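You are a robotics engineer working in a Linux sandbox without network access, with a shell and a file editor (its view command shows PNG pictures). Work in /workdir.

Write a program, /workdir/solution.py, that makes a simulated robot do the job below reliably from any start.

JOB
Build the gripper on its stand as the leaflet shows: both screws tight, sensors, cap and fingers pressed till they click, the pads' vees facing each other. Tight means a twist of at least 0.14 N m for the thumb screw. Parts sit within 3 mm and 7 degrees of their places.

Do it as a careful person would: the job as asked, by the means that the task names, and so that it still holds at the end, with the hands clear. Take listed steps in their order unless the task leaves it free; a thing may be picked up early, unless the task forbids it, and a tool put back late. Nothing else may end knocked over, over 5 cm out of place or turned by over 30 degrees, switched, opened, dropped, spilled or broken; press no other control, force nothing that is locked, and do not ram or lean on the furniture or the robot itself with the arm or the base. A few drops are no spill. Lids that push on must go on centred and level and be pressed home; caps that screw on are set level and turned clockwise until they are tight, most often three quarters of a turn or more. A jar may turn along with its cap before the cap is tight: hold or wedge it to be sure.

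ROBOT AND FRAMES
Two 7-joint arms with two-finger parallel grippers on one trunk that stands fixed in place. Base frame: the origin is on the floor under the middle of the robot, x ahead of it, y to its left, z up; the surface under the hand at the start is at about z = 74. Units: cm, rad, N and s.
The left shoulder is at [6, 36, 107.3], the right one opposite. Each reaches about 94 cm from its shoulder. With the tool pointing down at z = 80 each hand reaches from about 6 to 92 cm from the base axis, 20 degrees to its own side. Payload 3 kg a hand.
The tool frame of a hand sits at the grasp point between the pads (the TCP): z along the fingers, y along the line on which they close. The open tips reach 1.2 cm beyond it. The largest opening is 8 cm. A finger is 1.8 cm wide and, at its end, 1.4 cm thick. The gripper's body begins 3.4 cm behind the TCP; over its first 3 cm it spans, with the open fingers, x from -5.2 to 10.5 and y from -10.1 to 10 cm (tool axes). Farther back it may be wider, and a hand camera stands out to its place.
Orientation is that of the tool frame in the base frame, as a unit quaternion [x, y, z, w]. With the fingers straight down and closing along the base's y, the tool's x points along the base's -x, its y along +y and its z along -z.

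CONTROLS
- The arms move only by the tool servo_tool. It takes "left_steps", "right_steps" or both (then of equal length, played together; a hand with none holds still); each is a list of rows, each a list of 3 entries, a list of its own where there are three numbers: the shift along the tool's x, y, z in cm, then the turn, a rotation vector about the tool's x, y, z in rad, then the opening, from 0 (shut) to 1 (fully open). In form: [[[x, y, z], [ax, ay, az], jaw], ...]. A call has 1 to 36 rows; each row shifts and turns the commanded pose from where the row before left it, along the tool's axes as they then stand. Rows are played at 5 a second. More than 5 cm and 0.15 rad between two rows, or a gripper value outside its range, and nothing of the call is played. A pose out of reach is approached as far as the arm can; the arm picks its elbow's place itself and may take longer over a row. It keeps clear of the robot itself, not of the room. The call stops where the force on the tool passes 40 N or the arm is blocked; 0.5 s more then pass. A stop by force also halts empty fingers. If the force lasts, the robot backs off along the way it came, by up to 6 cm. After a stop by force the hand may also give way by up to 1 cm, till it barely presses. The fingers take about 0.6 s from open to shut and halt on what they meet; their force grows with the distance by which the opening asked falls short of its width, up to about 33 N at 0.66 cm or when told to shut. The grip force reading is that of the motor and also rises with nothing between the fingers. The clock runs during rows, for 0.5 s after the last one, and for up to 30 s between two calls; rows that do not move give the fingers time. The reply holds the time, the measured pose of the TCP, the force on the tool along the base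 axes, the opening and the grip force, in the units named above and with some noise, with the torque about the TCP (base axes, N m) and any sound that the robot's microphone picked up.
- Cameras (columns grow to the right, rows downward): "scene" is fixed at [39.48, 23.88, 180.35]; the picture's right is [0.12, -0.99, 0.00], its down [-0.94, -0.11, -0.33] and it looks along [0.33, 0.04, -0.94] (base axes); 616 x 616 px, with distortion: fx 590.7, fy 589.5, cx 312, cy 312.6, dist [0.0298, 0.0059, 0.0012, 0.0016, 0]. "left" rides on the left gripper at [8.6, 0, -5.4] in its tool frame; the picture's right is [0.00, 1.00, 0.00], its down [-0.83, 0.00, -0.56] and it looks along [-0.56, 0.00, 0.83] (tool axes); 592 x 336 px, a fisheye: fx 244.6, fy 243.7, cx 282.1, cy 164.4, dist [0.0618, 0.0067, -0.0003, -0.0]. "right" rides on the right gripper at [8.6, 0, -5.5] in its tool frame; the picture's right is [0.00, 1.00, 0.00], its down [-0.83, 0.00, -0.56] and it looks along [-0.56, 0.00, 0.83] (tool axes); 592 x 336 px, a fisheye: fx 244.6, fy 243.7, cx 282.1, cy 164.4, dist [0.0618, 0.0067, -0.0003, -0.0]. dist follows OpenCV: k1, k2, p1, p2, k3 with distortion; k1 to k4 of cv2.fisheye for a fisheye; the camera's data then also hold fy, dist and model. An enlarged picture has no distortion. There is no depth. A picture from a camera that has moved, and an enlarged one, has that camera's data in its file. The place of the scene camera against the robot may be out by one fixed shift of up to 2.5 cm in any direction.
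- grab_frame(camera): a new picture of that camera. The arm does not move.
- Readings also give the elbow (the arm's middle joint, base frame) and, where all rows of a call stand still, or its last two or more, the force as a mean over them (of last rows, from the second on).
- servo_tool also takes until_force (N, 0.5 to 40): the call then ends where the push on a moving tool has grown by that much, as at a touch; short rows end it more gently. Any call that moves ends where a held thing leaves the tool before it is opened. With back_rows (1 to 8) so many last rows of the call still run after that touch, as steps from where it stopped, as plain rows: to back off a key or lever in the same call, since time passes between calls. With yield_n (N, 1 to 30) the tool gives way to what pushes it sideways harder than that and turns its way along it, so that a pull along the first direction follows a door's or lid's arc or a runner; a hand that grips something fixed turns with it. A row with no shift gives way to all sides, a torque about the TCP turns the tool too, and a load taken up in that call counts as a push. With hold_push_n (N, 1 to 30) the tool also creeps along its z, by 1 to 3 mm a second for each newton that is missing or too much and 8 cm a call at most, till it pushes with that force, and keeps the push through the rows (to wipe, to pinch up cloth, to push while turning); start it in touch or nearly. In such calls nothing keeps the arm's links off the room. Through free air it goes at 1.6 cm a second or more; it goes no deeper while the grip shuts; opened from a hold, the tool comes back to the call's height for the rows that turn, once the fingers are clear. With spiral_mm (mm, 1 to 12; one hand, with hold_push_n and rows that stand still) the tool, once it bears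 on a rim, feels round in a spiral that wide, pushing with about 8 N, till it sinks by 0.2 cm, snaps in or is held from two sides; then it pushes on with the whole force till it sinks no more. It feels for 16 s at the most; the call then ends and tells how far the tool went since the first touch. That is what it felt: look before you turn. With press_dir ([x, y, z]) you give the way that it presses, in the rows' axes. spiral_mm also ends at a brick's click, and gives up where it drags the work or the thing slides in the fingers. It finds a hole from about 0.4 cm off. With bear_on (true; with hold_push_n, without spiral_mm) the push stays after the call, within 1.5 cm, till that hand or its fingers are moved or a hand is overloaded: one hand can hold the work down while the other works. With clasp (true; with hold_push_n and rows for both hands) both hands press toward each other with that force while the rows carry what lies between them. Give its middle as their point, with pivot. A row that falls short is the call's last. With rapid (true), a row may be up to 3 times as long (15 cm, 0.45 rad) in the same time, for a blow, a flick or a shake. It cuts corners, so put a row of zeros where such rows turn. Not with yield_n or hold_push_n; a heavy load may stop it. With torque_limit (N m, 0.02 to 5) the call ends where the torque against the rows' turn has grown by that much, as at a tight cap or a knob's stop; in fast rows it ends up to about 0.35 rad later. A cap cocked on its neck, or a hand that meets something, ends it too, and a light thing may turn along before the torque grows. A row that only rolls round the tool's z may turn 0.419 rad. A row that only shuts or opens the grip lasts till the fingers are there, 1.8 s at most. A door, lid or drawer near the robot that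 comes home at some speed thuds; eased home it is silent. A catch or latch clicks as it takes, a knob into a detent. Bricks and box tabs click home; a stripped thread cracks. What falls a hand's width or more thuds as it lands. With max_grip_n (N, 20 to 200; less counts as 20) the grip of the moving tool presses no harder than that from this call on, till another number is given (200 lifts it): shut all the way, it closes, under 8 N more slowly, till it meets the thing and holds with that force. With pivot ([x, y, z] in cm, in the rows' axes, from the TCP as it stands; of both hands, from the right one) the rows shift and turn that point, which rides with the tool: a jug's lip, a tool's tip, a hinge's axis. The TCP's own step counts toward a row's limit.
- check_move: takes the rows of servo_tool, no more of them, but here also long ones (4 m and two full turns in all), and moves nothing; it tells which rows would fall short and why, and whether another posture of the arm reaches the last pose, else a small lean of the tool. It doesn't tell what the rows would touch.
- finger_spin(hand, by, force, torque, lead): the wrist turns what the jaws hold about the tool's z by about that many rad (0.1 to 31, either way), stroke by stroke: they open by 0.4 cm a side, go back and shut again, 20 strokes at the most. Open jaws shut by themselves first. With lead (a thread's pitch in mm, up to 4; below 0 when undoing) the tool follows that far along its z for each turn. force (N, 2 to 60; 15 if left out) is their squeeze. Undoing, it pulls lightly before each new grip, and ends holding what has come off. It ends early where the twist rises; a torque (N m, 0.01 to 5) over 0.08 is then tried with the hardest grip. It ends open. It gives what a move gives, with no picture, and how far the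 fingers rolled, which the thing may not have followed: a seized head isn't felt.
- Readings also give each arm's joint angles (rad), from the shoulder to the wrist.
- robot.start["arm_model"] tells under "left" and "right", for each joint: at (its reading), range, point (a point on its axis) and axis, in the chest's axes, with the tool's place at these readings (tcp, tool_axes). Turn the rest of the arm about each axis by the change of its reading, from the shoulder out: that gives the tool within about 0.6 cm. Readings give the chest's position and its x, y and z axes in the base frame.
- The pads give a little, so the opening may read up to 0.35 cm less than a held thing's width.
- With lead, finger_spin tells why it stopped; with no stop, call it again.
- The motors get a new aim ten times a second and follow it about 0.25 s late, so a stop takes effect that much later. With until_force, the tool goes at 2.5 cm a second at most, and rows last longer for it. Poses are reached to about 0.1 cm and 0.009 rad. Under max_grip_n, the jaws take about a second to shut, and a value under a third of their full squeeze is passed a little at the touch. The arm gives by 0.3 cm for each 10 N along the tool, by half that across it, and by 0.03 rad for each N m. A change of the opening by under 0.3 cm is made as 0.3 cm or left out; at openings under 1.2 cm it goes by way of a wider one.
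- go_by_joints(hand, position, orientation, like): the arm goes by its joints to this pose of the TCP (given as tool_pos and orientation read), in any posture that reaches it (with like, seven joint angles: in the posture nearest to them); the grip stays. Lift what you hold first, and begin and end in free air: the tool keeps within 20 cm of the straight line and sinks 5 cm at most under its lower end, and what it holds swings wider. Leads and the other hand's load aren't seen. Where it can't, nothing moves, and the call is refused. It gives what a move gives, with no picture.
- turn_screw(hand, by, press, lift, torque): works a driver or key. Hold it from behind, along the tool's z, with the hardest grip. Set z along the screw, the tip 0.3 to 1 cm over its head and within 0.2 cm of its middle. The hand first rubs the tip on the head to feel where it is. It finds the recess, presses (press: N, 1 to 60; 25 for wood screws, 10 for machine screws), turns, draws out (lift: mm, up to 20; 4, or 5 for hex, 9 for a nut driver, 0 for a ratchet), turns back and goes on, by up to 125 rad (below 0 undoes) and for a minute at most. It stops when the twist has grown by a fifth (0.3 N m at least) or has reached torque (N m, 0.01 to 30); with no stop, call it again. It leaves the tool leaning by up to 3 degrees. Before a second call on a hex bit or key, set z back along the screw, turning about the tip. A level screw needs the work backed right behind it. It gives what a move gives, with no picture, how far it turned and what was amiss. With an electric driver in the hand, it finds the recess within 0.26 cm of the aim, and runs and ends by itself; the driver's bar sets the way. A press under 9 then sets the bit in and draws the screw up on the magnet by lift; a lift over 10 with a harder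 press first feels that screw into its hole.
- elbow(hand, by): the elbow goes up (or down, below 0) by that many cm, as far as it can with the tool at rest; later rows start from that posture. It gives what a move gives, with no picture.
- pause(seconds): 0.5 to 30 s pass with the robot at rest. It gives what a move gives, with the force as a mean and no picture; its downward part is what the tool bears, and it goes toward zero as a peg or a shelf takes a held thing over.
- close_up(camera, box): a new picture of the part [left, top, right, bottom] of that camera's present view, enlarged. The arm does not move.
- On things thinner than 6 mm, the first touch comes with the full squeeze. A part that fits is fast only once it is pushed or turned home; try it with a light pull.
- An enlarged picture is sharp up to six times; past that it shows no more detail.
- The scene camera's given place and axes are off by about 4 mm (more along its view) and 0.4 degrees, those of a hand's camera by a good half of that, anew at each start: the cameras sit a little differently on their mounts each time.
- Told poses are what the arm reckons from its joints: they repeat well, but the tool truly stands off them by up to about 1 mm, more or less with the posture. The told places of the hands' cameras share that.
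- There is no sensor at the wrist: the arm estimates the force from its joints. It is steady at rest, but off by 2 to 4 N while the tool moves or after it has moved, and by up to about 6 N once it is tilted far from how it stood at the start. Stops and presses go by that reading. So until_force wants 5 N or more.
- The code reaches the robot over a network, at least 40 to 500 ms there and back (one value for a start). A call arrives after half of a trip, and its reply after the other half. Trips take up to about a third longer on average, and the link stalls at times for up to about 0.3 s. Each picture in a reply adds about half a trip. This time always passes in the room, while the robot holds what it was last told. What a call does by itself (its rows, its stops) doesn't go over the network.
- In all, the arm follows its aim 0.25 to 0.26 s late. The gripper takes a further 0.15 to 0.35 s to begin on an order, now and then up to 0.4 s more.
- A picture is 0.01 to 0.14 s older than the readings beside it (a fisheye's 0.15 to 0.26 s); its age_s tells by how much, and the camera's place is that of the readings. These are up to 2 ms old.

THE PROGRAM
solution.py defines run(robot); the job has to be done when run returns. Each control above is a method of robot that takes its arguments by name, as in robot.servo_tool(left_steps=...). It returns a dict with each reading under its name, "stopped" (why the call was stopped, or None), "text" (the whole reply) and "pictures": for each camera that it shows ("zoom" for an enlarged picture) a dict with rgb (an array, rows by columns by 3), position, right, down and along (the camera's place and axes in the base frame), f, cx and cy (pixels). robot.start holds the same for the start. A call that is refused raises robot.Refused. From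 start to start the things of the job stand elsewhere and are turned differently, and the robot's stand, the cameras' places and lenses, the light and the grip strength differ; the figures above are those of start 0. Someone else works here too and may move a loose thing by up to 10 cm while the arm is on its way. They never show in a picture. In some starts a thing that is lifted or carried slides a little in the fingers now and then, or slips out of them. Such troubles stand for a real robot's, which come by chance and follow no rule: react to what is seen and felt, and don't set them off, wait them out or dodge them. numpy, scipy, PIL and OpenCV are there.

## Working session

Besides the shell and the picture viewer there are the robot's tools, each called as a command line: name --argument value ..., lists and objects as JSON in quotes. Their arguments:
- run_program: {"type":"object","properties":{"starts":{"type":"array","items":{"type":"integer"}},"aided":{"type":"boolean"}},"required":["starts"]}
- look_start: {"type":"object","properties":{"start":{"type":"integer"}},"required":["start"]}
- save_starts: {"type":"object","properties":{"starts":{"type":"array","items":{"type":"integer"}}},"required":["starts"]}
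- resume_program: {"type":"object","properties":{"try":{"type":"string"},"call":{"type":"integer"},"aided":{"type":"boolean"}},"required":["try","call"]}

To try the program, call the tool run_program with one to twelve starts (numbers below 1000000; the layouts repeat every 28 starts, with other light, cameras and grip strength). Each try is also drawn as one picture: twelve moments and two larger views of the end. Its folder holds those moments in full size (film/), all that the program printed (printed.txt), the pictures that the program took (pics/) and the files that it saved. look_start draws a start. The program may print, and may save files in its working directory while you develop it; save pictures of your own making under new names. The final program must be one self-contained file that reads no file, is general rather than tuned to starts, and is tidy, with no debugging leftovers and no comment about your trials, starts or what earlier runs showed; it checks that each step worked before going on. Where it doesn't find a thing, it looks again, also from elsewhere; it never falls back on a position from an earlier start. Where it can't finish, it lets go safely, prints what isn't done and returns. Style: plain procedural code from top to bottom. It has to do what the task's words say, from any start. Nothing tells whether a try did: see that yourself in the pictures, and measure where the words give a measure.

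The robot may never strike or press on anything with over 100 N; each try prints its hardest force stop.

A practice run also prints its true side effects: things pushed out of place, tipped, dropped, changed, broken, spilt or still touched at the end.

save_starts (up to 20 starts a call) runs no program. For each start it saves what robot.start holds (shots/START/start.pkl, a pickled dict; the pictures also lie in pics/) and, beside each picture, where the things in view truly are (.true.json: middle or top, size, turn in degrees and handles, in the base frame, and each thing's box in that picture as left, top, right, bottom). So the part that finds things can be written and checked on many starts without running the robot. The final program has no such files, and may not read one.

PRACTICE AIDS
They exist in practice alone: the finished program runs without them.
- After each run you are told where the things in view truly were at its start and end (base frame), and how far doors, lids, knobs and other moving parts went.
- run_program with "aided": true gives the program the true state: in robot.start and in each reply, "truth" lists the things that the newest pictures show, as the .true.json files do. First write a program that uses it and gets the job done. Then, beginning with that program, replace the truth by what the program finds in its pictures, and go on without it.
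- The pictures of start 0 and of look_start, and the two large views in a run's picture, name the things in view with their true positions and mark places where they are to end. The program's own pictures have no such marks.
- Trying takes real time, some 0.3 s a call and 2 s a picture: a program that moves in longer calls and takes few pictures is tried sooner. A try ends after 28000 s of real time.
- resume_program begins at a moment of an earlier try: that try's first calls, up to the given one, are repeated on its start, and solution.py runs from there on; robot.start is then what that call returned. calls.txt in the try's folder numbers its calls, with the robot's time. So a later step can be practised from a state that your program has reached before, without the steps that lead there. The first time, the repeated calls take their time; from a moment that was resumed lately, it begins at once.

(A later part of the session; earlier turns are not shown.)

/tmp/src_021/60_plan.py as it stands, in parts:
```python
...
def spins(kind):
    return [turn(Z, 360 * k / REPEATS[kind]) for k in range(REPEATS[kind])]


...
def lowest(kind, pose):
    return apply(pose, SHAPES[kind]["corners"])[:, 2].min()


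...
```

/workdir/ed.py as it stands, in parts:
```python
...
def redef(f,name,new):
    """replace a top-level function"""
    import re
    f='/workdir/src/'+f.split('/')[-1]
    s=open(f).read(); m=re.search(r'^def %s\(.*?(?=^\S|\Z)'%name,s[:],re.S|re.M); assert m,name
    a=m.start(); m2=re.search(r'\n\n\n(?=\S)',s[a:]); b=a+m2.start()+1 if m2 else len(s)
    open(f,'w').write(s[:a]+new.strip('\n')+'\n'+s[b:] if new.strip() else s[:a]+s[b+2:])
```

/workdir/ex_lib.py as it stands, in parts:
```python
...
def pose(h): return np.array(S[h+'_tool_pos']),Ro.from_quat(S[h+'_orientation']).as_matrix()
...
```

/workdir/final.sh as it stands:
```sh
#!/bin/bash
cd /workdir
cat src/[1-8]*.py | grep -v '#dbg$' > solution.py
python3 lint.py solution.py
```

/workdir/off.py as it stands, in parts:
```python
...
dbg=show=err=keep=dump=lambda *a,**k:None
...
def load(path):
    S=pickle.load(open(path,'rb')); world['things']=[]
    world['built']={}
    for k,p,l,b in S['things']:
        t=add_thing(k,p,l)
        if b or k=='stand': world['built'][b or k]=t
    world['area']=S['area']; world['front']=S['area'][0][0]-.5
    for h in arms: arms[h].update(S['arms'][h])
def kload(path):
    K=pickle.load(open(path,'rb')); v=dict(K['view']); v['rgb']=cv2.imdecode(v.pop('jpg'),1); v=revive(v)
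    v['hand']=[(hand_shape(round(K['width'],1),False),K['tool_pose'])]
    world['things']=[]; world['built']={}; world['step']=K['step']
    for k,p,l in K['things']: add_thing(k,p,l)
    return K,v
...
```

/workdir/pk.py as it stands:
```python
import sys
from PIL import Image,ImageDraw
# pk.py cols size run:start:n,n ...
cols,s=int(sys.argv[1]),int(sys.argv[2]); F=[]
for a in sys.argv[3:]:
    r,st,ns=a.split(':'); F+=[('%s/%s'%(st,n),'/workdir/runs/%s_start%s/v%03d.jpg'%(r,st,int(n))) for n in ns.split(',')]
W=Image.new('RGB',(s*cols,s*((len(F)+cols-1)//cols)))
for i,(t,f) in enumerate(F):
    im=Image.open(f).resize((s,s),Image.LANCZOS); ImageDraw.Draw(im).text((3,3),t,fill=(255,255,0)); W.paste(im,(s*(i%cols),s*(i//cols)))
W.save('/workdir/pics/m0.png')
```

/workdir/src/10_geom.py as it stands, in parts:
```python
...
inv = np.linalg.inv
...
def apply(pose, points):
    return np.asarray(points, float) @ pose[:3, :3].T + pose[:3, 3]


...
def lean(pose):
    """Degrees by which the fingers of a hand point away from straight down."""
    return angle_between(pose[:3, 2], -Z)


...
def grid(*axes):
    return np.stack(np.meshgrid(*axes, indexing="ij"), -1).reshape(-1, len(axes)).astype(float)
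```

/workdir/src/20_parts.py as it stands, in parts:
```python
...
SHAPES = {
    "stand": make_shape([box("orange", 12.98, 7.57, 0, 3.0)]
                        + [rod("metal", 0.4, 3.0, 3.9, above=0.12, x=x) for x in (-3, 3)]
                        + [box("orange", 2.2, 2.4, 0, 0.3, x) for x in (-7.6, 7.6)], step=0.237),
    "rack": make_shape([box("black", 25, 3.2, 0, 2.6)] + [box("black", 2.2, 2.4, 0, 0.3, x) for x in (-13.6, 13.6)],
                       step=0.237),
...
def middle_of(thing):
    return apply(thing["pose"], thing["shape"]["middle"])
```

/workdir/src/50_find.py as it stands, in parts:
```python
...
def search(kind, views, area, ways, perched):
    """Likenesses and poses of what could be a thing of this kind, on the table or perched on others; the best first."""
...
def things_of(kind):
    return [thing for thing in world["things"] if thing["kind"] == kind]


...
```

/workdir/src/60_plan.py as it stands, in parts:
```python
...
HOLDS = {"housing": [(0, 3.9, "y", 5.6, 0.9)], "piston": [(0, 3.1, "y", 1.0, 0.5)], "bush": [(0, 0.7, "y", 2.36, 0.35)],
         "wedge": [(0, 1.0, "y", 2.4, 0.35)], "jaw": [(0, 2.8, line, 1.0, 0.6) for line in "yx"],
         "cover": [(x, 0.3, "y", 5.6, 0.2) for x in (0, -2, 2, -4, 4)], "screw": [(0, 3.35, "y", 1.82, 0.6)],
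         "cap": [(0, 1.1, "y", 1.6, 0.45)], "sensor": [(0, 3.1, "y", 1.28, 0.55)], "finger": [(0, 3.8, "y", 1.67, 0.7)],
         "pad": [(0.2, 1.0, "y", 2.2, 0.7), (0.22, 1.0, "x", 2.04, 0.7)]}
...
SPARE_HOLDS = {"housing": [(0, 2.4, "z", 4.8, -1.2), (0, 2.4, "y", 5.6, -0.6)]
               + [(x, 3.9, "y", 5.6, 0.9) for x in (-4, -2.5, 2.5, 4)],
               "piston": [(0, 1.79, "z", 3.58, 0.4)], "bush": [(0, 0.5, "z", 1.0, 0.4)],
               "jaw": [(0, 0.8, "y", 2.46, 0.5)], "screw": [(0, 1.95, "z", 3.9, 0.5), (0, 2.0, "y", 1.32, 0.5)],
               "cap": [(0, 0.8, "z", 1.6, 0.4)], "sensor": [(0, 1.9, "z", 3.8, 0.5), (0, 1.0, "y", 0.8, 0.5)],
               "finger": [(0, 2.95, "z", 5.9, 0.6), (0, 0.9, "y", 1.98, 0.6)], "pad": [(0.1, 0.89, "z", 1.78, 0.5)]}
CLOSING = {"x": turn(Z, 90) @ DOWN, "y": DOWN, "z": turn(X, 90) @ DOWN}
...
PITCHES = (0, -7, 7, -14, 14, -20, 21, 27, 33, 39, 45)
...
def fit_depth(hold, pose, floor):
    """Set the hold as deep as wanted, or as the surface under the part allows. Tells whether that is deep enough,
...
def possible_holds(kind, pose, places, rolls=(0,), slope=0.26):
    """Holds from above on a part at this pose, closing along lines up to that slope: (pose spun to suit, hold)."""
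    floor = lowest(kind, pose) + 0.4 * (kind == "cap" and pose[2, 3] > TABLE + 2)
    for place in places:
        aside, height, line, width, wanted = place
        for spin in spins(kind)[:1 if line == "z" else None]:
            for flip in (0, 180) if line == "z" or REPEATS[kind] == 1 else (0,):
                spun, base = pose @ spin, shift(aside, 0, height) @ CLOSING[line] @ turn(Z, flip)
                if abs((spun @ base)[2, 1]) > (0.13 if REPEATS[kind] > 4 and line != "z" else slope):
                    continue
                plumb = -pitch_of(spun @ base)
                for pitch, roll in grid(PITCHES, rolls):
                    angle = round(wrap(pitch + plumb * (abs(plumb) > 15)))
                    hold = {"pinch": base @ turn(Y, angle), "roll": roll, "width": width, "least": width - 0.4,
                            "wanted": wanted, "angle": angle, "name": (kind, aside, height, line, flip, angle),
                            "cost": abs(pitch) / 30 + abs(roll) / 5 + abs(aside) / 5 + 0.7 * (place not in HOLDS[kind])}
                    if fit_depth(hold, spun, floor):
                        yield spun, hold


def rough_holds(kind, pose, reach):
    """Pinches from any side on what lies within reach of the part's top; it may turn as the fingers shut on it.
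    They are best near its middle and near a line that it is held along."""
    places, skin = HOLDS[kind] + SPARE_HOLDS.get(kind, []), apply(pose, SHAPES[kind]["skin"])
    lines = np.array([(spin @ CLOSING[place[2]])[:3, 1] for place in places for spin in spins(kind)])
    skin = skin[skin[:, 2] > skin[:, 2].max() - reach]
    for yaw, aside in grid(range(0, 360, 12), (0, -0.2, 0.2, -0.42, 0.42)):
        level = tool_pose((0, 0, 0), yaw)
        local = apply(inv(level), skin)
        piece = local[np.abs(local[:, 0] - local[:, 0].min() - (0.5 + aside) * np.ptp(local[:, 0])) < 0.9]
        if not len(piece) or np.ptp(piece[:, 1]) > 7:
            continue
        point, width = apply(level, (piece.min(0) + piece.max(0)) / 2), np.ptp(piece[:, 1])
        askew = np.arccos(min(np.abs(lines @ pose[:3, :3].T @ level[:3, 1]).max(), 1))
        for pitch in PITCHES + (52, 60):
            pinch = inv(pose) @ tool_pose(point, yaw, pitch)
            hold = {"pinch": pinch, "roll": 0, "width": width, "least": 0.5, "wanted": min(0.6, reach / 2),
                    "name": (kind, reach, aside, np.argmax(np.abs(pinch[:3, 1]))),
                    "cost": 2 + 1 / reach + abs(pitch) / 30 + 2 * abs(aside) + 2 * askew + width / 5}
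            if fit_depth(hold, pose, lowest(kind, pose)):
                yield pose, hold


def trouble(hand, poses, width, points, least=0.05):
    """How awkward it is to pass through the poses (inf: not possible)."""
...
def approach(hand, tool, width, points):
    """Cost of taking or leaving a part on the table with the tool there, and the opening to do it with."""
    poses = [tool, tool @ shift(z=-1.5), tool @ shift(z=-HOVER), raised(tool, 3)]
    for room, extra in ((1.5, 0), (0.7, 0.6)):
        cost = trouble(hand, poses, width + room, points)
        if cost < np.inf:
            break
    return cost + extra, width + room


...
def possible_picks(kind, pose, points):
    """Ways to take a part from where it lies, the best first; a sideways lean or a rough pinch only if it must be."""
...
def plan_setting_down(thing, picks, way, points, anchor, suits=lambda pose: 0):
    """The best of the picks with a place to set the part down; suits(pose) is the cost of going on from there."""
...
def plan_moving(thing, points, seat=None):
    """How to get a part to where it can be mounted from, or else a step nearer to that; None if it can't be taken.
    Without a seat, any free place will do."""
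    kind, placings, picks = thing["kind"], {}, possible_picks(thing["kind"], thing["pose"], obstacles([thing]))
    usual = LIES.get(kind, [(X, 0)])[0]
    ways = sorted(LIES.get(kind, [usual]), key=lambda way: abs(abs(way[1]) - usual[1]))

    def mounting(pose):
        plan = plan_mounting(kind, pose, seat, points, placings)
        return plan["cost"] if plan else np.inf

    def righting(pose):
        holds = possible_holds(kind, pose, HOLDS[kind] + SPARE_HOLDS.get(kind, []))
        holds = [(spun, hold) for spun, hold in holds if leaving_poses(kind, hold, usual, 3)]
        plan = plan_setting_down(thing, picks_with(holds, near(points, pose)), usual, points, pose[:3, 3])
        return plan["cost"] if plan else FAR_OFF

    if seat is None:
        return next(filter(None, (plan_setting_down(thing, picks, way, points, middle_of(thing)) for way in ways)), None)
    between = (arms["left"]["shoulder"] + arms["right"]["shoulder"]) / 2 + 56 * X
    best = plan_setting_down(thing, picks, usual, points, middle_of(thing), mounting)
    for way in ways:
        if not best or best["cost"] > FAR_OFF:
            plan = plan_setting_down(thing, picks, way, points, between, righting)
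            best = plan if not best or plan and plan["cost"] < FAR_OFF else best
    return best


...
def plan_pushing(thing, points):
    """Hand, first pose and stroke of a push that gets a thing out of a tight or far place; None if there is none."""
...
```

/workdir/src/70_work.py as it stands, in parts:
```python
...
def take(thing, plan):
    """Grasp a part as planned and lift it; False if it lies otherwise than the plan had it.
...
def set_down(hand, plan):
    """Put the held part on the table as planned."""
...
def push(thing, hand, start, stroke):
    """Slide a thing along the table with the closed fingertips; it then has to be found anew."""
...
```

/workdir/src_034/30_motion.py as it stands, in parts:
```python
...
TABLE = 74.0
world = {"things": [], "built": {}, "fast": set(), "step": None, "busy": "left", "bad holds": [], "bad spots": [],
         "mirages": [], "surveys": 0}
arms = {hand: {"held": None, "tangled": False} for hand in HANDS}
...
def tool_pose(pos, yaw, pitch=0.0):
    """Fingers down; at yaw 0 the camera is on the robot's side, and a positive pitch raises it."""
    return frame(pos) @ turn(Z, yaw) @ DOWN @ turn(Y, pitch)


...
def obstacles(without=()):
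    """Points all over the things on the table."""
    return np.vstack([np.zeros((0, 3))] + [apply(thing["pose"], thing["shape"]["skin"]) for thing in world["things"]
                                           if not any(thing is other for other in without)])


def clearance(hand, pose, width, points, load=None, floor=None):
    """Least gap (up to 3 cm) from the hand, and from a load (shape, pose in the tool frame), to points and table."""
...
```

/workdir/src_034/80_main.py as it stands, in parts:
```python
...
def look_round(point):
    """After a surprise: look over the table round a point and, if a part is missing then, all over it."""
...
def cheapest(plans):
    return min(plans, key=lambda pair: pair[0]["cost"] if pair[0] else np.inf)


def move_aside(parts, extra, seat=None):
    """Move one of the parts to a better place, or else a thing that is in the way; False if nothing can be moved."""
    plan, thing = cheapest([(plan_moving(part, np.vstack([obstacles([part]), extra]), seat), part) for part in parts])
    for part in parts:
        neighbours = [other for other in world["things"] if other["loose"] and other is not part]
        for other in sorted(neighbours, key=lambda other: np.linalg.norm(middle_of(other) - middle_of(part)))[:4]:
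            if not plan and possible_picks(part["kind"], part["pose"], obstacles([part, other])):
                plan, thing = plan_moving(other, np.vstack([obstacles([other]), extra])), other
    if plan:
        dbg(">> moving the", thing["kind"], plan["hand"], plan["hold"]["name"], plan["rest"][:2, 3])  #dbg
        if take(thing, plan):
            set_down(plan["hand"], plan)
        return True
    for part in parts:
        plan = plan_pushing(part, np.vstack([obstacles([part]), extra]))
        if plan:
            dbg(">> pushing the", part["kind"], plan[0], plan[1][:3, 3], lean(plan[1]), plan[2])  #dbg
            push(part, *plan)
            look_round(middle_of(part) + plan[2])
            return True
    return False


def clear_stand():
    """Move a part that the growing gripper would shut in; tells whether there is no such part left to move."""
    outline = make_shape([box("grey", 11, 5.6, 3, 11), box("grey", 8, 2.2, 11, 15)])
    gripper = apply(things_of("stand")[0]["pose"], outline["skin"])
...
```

```bash
cd /workdir; cat > /tmp/e.py <<'EOF'
import sys; sys.path.insert(0,'/workdir'); from ed import *
redef('60_plan.py','rough_holds','''
def rough_holds(kind, pose, reach):
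    """Pinches from any side on what lies within reach of the part's top; it may turn as the fingers shut on it.
    They are best near its middle and near a line that it is held along. An end that tapers would squeeze out."""
    places, skin = HOLDS[kind] + SPARE_HOLDS.get(kind, []), apply(pose, SHAPES[kind]["skin"])
    lines = np.array([(pose @ spin @ CLOSING[place[2]])[:3, 1] for place in places for spin in spins(kind)])
    skin = skin[skin[:, 2] > skin[:, 2].max() - reach]
    for yaw, end, aside in grid(range(0, 360, 12), (0, -1, 1), (0, -0.4, 0.4)):
        level = tool_pose((0, 0, 0), yaw)
        local = apply(inv(level), skin)
        x = local[:, 0].min() + (1 + end) / 2 * np.ptp(local[:, 0]) + aside
        piece, beyond = (local[np.abs(local[:, 0] - x) < half] for half in (0.9, 1.5))
        if not len(piece) or np.ptp(piece[:, 1]) > 7 or np.ptp(beyond[:, 1]) - np.ptp(piece[:, 1]) > 0.7 - 0.45 * end ** 2:
            continue
        point, width = apply(level, np.r_[x, (piece.min(0) + piece.max(0))[1:] / 2]), np.ptp(piece[:, 1])
        askew = np.arccos(min(np.abs(lines @ level[:3, 1]).max(), 1))
        for pitch in PITCHES + (52, 60):
            pinch = inv(pose) @ tool_pose(point, yaw, pitch)
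            hold = {"pinch": pinch, "roll": 0, "width": width, "least": 0.5, "wanted": min(0.6, reach / 2),
                    "name": (kind, reach, end, np.argmax(np.abs(pinch[:3, 1]))),
                    "cost": 2 + 1 / reach + abs(pitch) / 30 + abs(end + aside) + 2 * askew + width / 5}
            if fit_depth(hold, pose, lowest(kind, pose)):
                yield pose, hold
''')
sub('60_plan.py','''        if cost < np.inf:
            break
    return cost + extra, width + room
''','''        if cost < np.inf and clearance(hand, tool, width, points, floor=TABLE - 1) > -0.1:
            return cost + extra, width + room
    return np.inf, width
''')
sub('60_plan.py','''        return next(filter(None, (plan_setting_down(thing, picks, way, points, middle_of(thing)) for way in ways)), None)
''','''        plans = (plan_setting_down(thing, picks, way, points, middle_of(thing)) for way in ways)
        return next(filter(None, plans), None)
''')
redef('80_main.py','move_aside','''
def move_aside(parts, extra, seat=None):
    """Move one of the parts to a better place, or else a thing that is in the way; False if nothing can be moved.
    A push comes before a poor hold, the more so after holds that have failed."""
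    kind = parts[0]["kind"]
    plan, thing = cheapest([(plan_moving(part, np.vstack([obstacles([part]), extra]), seat), part) for part in parts])
    for part in parts:
        neighbours = [other for other in world["things"] if other["loose"] and other is not part]
        for other in sorted(neighbours, key=lambda other: np.linalg.norm(middle_of(other) - middle_of(part)))[:4]:
            close = np.linalg.norm(middle_of(other) - middle_of(part)) < 16
            if not plan and close and possible_picks(kind, part["pose"], obstacles([part, other])):
                plan, thing = plan_moving(other, np.vstack([obstacles([other]), extra])), other
    doubt = sum(name[0] == kind for name in world["bad holds"]) - world["pushed"].count(kind)
    for part in parts if not plan or plan["hold"]["cost"] + 1.5 * doubt > 4 else []:
        stroke = plan_pushing(part, np.vstack([obstacles([part]), extra]))
        if stroke:
            dbg(">> pushing the", kind, stroke[0], stroke[1][:3, 3], lean(stroke[1]), stroke[2])  #dbg
            world["pushed"].append(kind)
            push(part, *stroke)
            look_round(middle_of(part) + stroke[2])
            return True
    if plan: dbg(">> moving the", thing["kind"], plan["hand"], plan["hold"]["name"], plan["rest"][:2, 3])  #dbg
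    if plan and take(thing, plan):
        set_down(plan["hand"], plan)
    return bool(plan)
''')
sub('30_motion.py','''"mirages": [], "surveys": 0}''','''"pushed": [], "mirages": [], "surveys": 0}''')
EOF
python3 /tmp/e.py; cat > tight.py <<'EOF'
exec(open('off.py').read())
for a in sys.argv[1:]:
    d,c,kind=a.split(':'); f=sorted(glob.glob('runs/%s/k_*_%03d_*'%(d,int(c))))[0]; K,v=kload(f)
    S=pickle.load(open(sorted(glob.glob('runs/%s/state_*'%d))[0],'rb')); world['area']=S['area']; world['front']=S['area'][0][0]-.5
    st=things_of('stand')[0]; world['built']['stand']=st
    b=min([t for t in things_of(kind) if t['loose']],key=lambda t:np.linalg.norm(middle_of(t)[:2]-np.array(K['pose'])[:2])); pts=obstacles([b])
    t=time.time(); P=possible_picks(kind,b['pose'],pts); print(a,middle_of(b),b['pose'][:3,2],'%.0fs'%(time.time()-t),len(P))
    for p in P[:3]: print('   %.1f'%p['cost'],p['hand'],[x if isinstance(x,str) else round(float(x),1) for x in p['hold']['name']],'%.2f'%p['hold']['width'],(p['pose']@p['hold']['grasp'])[:3,1:].T.ravel())
    t=time.time(); s=plan_pushing(b,pts); print('   push',s and (s[0],s[1][:3,1:].T.ravel(),s[2]),'%.0fs'%(time.time()-t),flush=True)
EOF
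(python3 tight.py 035_start131:203:cover 035_start134:306:sensor > /tmp/o0 & python3 tight.py 034_start3:623:finger 034_start17:159:bush > /tmp/o1; wait); cat /tmp/o0 /tmp/o1
```

```text
035_start131:203:cover [63.91 20.6  74.22] [-0. -0.  1.] 20s 28
   6.4 left ['cover', 20.0, 1.0, 1.0] 5.62 [ 0.95  0.31  0.    0.04 -0.12 -0.99 62.63 26.39 75.32]
   6.4 left ['cover', 20.0, -1.0, 1.0] 5.62 [-0.95 -0.31 -0.    0.04 -0.12 -0.99 62.63 26.39 75.32]
   7.2 left ['cover', 1.2, 1.0, 1.0] 5.62 [ 0.95  0.31  0.    0.04 -0.12 -0.99 62.63 26.39 75.32]
   push ('right', array([-0.  , -1.  ,  0.  ,  0.71, -0.  , -0.71, 63.91, 13.1 , 75.56]), array([ 0. , 14.5,  0. ])) 11s
035_start134:306:sensor [71.36 28.63 74.65] [-1.   -0.06 -0.  ] 8s 10
   4.7 left ['sensor', 20.0, -1.0, 1.0] 0.80 [-0.    1.    0.    0.   -0.   -1.   73.67 28.71 75.29]
   4.7 left ['sensor', 20.0, 1.0, 1.0] 0.80 [-0.   -1.   -0.    0.   -0.   -1.   73.67 28.71 75.29]
   5.2 left ['sensor', 20.0, -1.0, 1.0] 0.80 [-0.    1.    0.   -0.12  0.   -0.99 73.76 28.71 75.37]
   push None 33s
034_start3:623:finger [77.69 14.58 74.93] [-0.28  0.96 -0.05] 72s 26
   5.5 left ['finger', 20.0, -1.0, 1.0] 0.92 [-0.99 -0.1   0.    0.03 -0.24 -0.97 76.83 18.07 75.43]
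   5.5 left ['finger', 20.0, 1.0, 1.0] 0.92 [ 0.99  0.1  -0.    0.03 -0.24 -0.97 76.83 18.07 75.43]
   5.7 left ['finger', 20.0, -1.0, 1.0] 0.92 [-0.99 -0.1   0.    0.04 -0.36 -0.93 76.81 18.18 75.48]
   push None 22s
034_start17:159:bush [76.3  18.86 81.9 ] [-1.    0.   -0.06] 17s 426
   4.2 left ['bush', 1.2, 0.0, 2.0] 1.18 [ 0.99  0.1  -0.   -0.   -0.   -1.   76.27 18.82 83.12]
   4.2 left ['bush', 1.2, 0.0, 2.0] 1.21 [-0.99  0.1  -0.    0.   -0.   -1.   76.28 18.84 83.12]
   4.2 left ['bush', 1.2, 0.0, 2.0] 1.21 [ 0.99 -0.1   0.    0.   -0.   -1.   76.28 18.84 83.12]
   push None 18s
```

```bash
cd /workdir; f(){ n=$(grep -n "$2" runs/035_start$1/log.txt | head -1 | cut -d: -f1); echo == $1; sed -n "$((n-$3)),$((n+$4))p" runs/035_start$1/log.txt | grep -v "in seat\|missing" | cut -c1-160; }; f 129 "did not get hold" 5 14; f 132 "does not go in" 20 0; f 136 "does not go in" 17 0; grep -h "passed its limit" runs/035_start{127,132,136,138}/log.txt | cut -c1-130
```

```text
== 129
35:2 width 2.18 2.42
40:2 >> moving the screw left (screw 0 1.95 z 0 -76) [71.9 33.08]
43:2 look screw (.26 .55) [ .42 -.05 -.01] TRUE None
45:3 at part [-.05 .01 -.06] False
46:3 width 2.59 3.90
46:3 !! SETBACK the fingers did not get hold of the screw [84.48 8.71 76.31]
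50:3 gone screw .15
50:4 >> moving the screw left (screw 0 1.95 z 0 -76) [71.9 33.08]
52:4 look screw (.57 .57) [-.17 .2 0. ] TRUE None
54:5 at part [-.02 0. -.05] False
55:5 width 2.59 3.90
55:5 !! SETBACK the fingers did not get hold of the screw [84.87 9.22 76.27]
59:5 gone screw .13
59:6 >> moving the screw left (screw 20 .00 2) [81.06 1.54]
61:6 look screw (.59 .59) [-.01 .12 -.02] TRUE None
61:7 >> moving the screw left (screw 20 .00 2) [81.06 1.54]
63:7 look screw (.55 .55) [.03 .01 0. ] TRUE None
65:8 at part [-.01 .08 -.03] False
== 132
67:7 confirm piston .69 0 [ .05 0. -0. ] TRUE None
67:8 >> bush left (bush 0 .70 y 0 0)
70:8 look bush (.89 .89) [ .09 -.16 -.01] TRUE None
72:9 at part [.02 .02 .05] False
73:9 width 2.26 2.36
77:9 in hand [ .01 -.09 .12] ray 0 .07 (.70 .70) TRUE None
77:9 refit housing [ 0. 0. -.03] .03 .75 291
77:9 refit piston [.02 0. 0. ] .00 .79 36
78:10 entry [-.02 .02 2.83]
79:10 down [ .09 -.02 2.3 ] [.5 .5 .1] ['row 5 (left hand): FORCE']
82:10 in hand [ .1 -.02 -.17] ray 0 18.56 (-.13 .53) TRUE None
82:10 refit housing [-.02 .01 .02] -.01 .78 343
82:10 refit piston [-.06 -0. 0. ] .00 .86 40
84:11 entry [.14 0. 2.84]
85:11 down [ .12 -.04 2.35] [1.2 1.3 1.4] ['row 3 (left hand): FORCE']
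88:11 in hand [-.01 -0. -0. ] ray 0 1.40 (.67 .67) TRUE None
88:11 refit housing [-0. -.02 .01] -.03 .90 269
88:11 refit piston [-.03 0. 0. ] .00 .73 30
90:12 entry [-.2 .06 2.74]
91:12 down [-.11 .05 1.92] [1.5 .9 .5] ['row 5 (left hand): FORCE']
92:12 !! SETBACK the bush does not go in [72.05 15.03 84.44]
== 136
129:20 at part [-.04 .08 -.02] False
130:20 width 1.41 1.41
134:20 in hand [-0. .03 .01] ray 0 .55 (.08 .08) TRUE None
134:20 refit housing [ .17 -.04 -.01] -.03 .80 185
135:21 entry [-.05 .04 1.86]
136:21 down [.07 .03 .48] [1.1 1.3 1.3] ['row 6 (left hand): FORCE']
137:21 spiral [-.08 .04 .5 ] [ 2.5 -.9 1.5] ['the left went: [-.18, .0, -.01]', 'row 4 (left hand): SANK']
140:21 in hand [-.21 -.03 -.15] ray 0 -12.19 (-.01 .12) TRUE None
140:21 refit housing [-.11 -.01 -0. ] -.05 .83 189
142:22 entry [-.01 .1 2.06]
143:22 down [.03 .05 1.53] [ 1.4 -1.2 1.3] ['row 3 (left hand): FORCE']
144:22 spiral [-.04 -.2 .66] [ 1.5 -1.8 0. ] ['the left went: [-.04, -.32, -.85]', 'row 4 (left hand): SANK']
147:22 in hand [ .26 -.03 .16] ray 0 16.10 (.09 .31) TRUE None
147:22 refit housing [ .02 .1 -0. ] .01 .81 79
149:23 entry [-.02 -.16 1.76]
150:23 down [ .03 -.17 .54] [-.4 -.6 .6] ['row 6 (left hand): FORCE']
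151:23 spiral [-.09 -.15 .55] [ 1.6 -1.2 1. ] ['the left went: [-.15, .02, -.01]', 'row 4 (left hand): SANK']
152:23 !! SETBACK the jaw does not go in [71.85 27.41 86.28]
112:16 ** servo_tool [] row 1 (left hand): the force on the tool passed its limit at 40 N (the readings are from after the stop); 
83:11 spiral [.22 .01 .85] [-.1 -.3 2. ] ['the left went: [.06, .06, -.15]', 'row 4 (left hand): the force on the tool passed its 
104:11 ** servo_tool [] row 1 (left hand): the force on the tool passed its limit at 40 N (the readings are from after the stop); 
```

```bash
cd /workdir; sed -n '1,6p' runs/035_start129/log.txt | cut -c1-150; grep -B6 "^130:20 width" runs/035_start136/log.txt | cut -c1-150; grep -B5 -A2 "passed its limit" runs/035_start127/log.txt | cut -c1-140| head -20; python3 pk.py 3 400 035:129:1,2,4 035:132:8,9,10 035:136:19,20,21
```

```text
29:1 missing []
29:1 >> moving the pad right (pad .20 1.00 y 180 21) [79.18 -2.5 ]
32:1 look pad (.92 .92) [ .06 0. -.05] TRUE None
34:2 at part [ 0. -.08 -.12] True
35:2 width 2.18 2.42
40:2 >> moving the screw left (screw 0 1.95 z 0 -76) [71.9 33.08]
116:18 look jaw (.73 .73) [-.11 -.09 .12] TRUE None
118:19 at part [.03 .02 0. ] False
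119:19 width .96 1.00
124:19 >> jaw left (jaw 0 2.80 y 0 27)
127:19 look jaw (.75 .75) [-.04 .07 -.03] TRUE None
129:20 at part [-.04 .08 -.02] False
130:20 width 1.41 1.41
```

View /workdir/pics/m0.png

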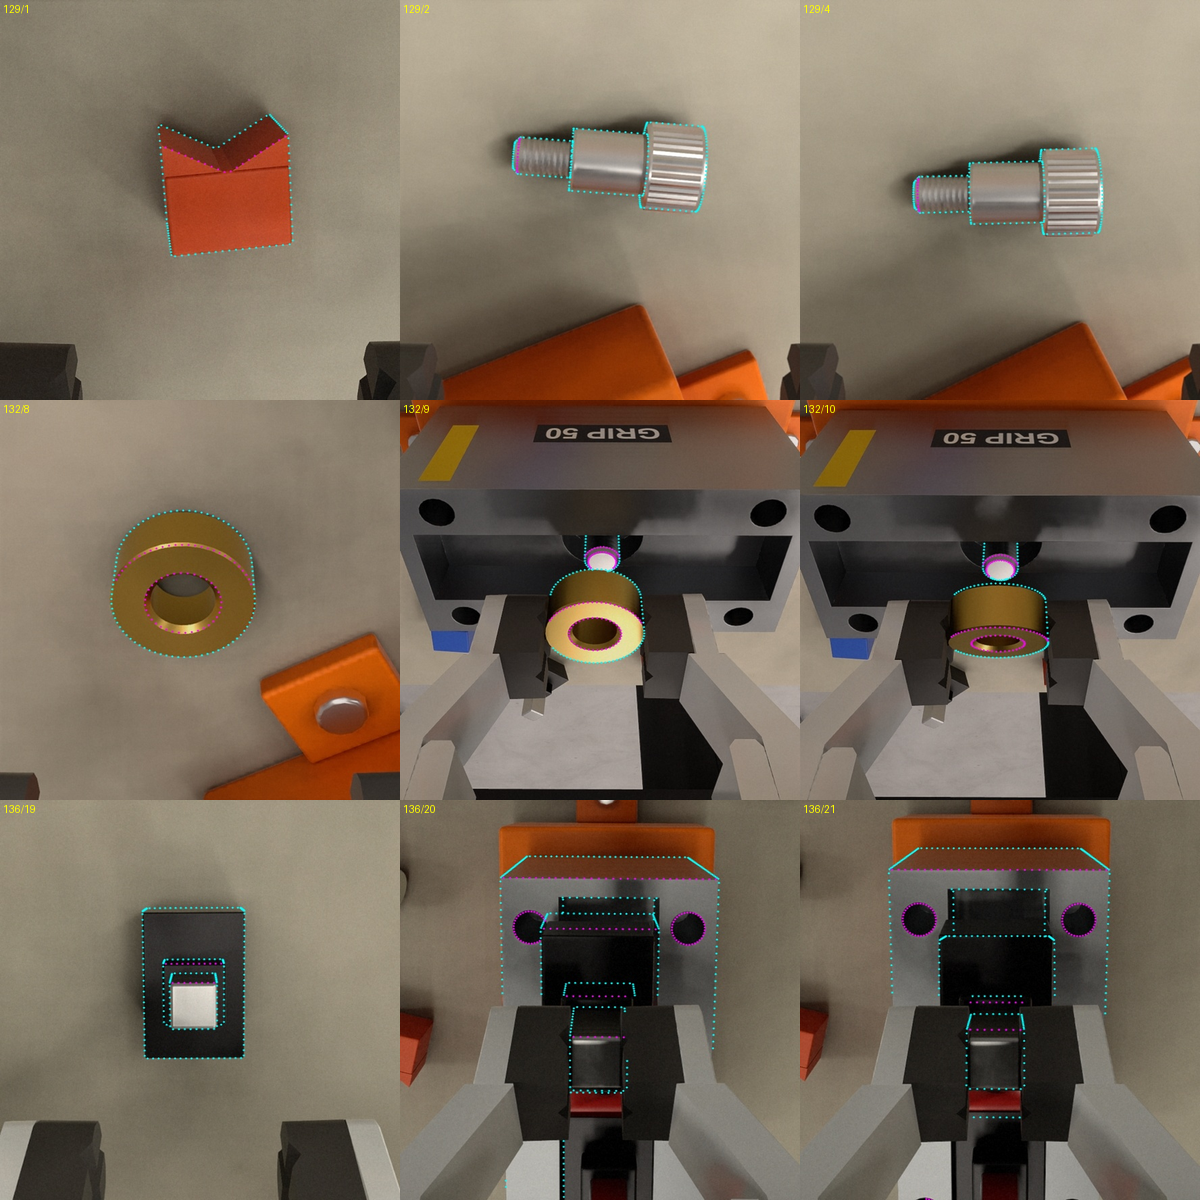

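```bash
cd /workdir; cat > holdstat.py <<'EOF'
import glob,re,sys,collections
S=collections.defaultdict(lambda:[0,0,0,[]])
for d in sorted(sum([glob.glob('runs/%s_*'%r) for r in sys.argv[1:]],[])):
    try: L=open(d+'/log.txt').read().split('\n')
    except: continue
    cur=None
    for l in L:
        m=re.search(r'>> (moving the )?\w+ \w+ \((.*?)\)',l)
        if m:
            w=m.group(2).split(); cur=(' '.join(w[:4]) if len(w)>4 else w[0]+' rough'); counted=False; ang=w[-1]
        elif cur and ' width ' in l and not counted: S[cur][0]+=1; counted=True
        elif cur and 'did not get hold' in l:
            S[cur][1]+=1; S[cur][3].append(d[5:].replace('_start',':')+'/'+ang); cur=None
        elif cur and 'slipped' in l: S[cur][2]+=1; cur=None
for k,v in sorted(S.items()): print(k,v[:3],' '.join(v[3][:5]))
EOF
python3 holdstat.py 029 030 031 032 033 034 035
```

```text
bush 0 .50 z [1, 0, 0] 
bush 0 .70 y [56, 1, 4] 034:17/100
bush rough [4, 3, 0] 034:0/0 034:17/1 034:17/1
cap 0 .79 z [1, 0, 1] 
cap 0 1.10 y [51, 0, 2] 
cap rough [1, 0, 0] 
cover -2 .30 y [3, 0, 1] 
cover -4 .30 y [4, 1, 0] 030:26/0
cover 0 .30 y [34, 1, 4] 031:21/0
cover 2 .30 y [3, 0, 0] 
cover rough [9, 4, 4] 035:131/1 035:131/0 035:131/1 035:131/0
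finger 0 .90 y [15, 0, 1] 
finger 0 2.95 z [11, 0, 1] 
finger 0 3.80 y [86, 0, 5] 
finger rough [1, 0, 0] 
housing -2.50 3.90 y [1, 0, 0] 
housing 0 2.40 z [10, 9, 0] 033:0/-135 033:0/-135 033:0/-135 033:10/-135 033:10/-135
housing 0 3.90 y [51, 0, 2] 
housing rough [7, 6, 1] 033:0/2 033:0/2 033:10/2 033:10/2 033:3/2
jaw 0 .80 y [1, 0, 0] 
jaw 0 2.80 x [38, 0, 3] 
jaw 0 2.80 y [70, 0, 2] 
jaw rough [2, 1, 0] 033:13/0
pad .10 .89 z [1, 0, 0] 
pad .20 1.00 y [48, 0, 1] 
pad .22 1.00 x [26, 0, 0] 
piston 0 3.10 y [51, 0, 4] 
piston rough [3, 1, 0] 034:6/1
screw 0 1.95 z [18, 3, 1] 035:129/-76 035:129/-76 035:137/-108
screw 0 2.00 y [6, 0, 1] 
screw 0 3.35 y [97, 1, 4] 034:0/-35
screw rough [6, 0, 0] 
sensor 0 1.00 y [4, 0, 0] 
sensor 0 1.90 z [18, 0, 0] 
sensor 0 3.10 y [86, 0, 6] 
sensor rough [5, 5, 0] 035:134/2 035:134/2 035:134/2 035:134/2 035:134/2
wedge 0 1.00 y [59, 0, 1] 
wedge rough [1, 0, 0] 
```

```bash
cd /workdir; cat > /tmp/e.py <<'EOF'
import sys; sys.path.insert(0,'/workdir'); from ed import *
sub('60_plan.py','''    floor = lowest(kind, pose) + 0.4 * (kind == "cap" and pose[2, 3] > TABLE + 2)
    for place in places:
        aside, height, line, width, wanted = place
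''','''    for place in places:
        aside, height, line, width, wanted = place
        # The tips stay above the rack that the cap stands in, and above the step under a jaw's peg.
        in_rack, by_peg = kind == "cap" and pose[2, 3] > TABLE + 2, kind == "jaw" and height * pose[2, 2] > 2.7
        floor = lowest(kind, pose) + 0.4 * in_rack + 2.05 * by_peg
''')
sub('60_plan.py','''        if not len(piece) or np.ptp(piece[:, 1]) > 7 or np.ptp(beyond[:, 1]) - np.ptp(piece[:, 1]) > 0.7 - 0.45 * end ** 2:
            continue
        point, width = apply(level, np.r_[x, (piece.min(0) + piece.max(0))[1:] / 2]), np.ptp(piece[:, 1])
''','''        width = np.ptp(piece[:, 1]) if len(piece) else np.inf
        if width > 7 or np.ptp(beyond[:, 1]) - width > (0.25 if end else 0.7):
            continue
        point = apply(level, np.r_[x, (piece.min(0) + piece.max(0))[1:] / 2])
''')
EOF
python3 /tmp/e.py; ./final.sh; ./build.sh ex_common.py
```

```text
unused top-level: ['run']
1975 lines; over 120: []
```

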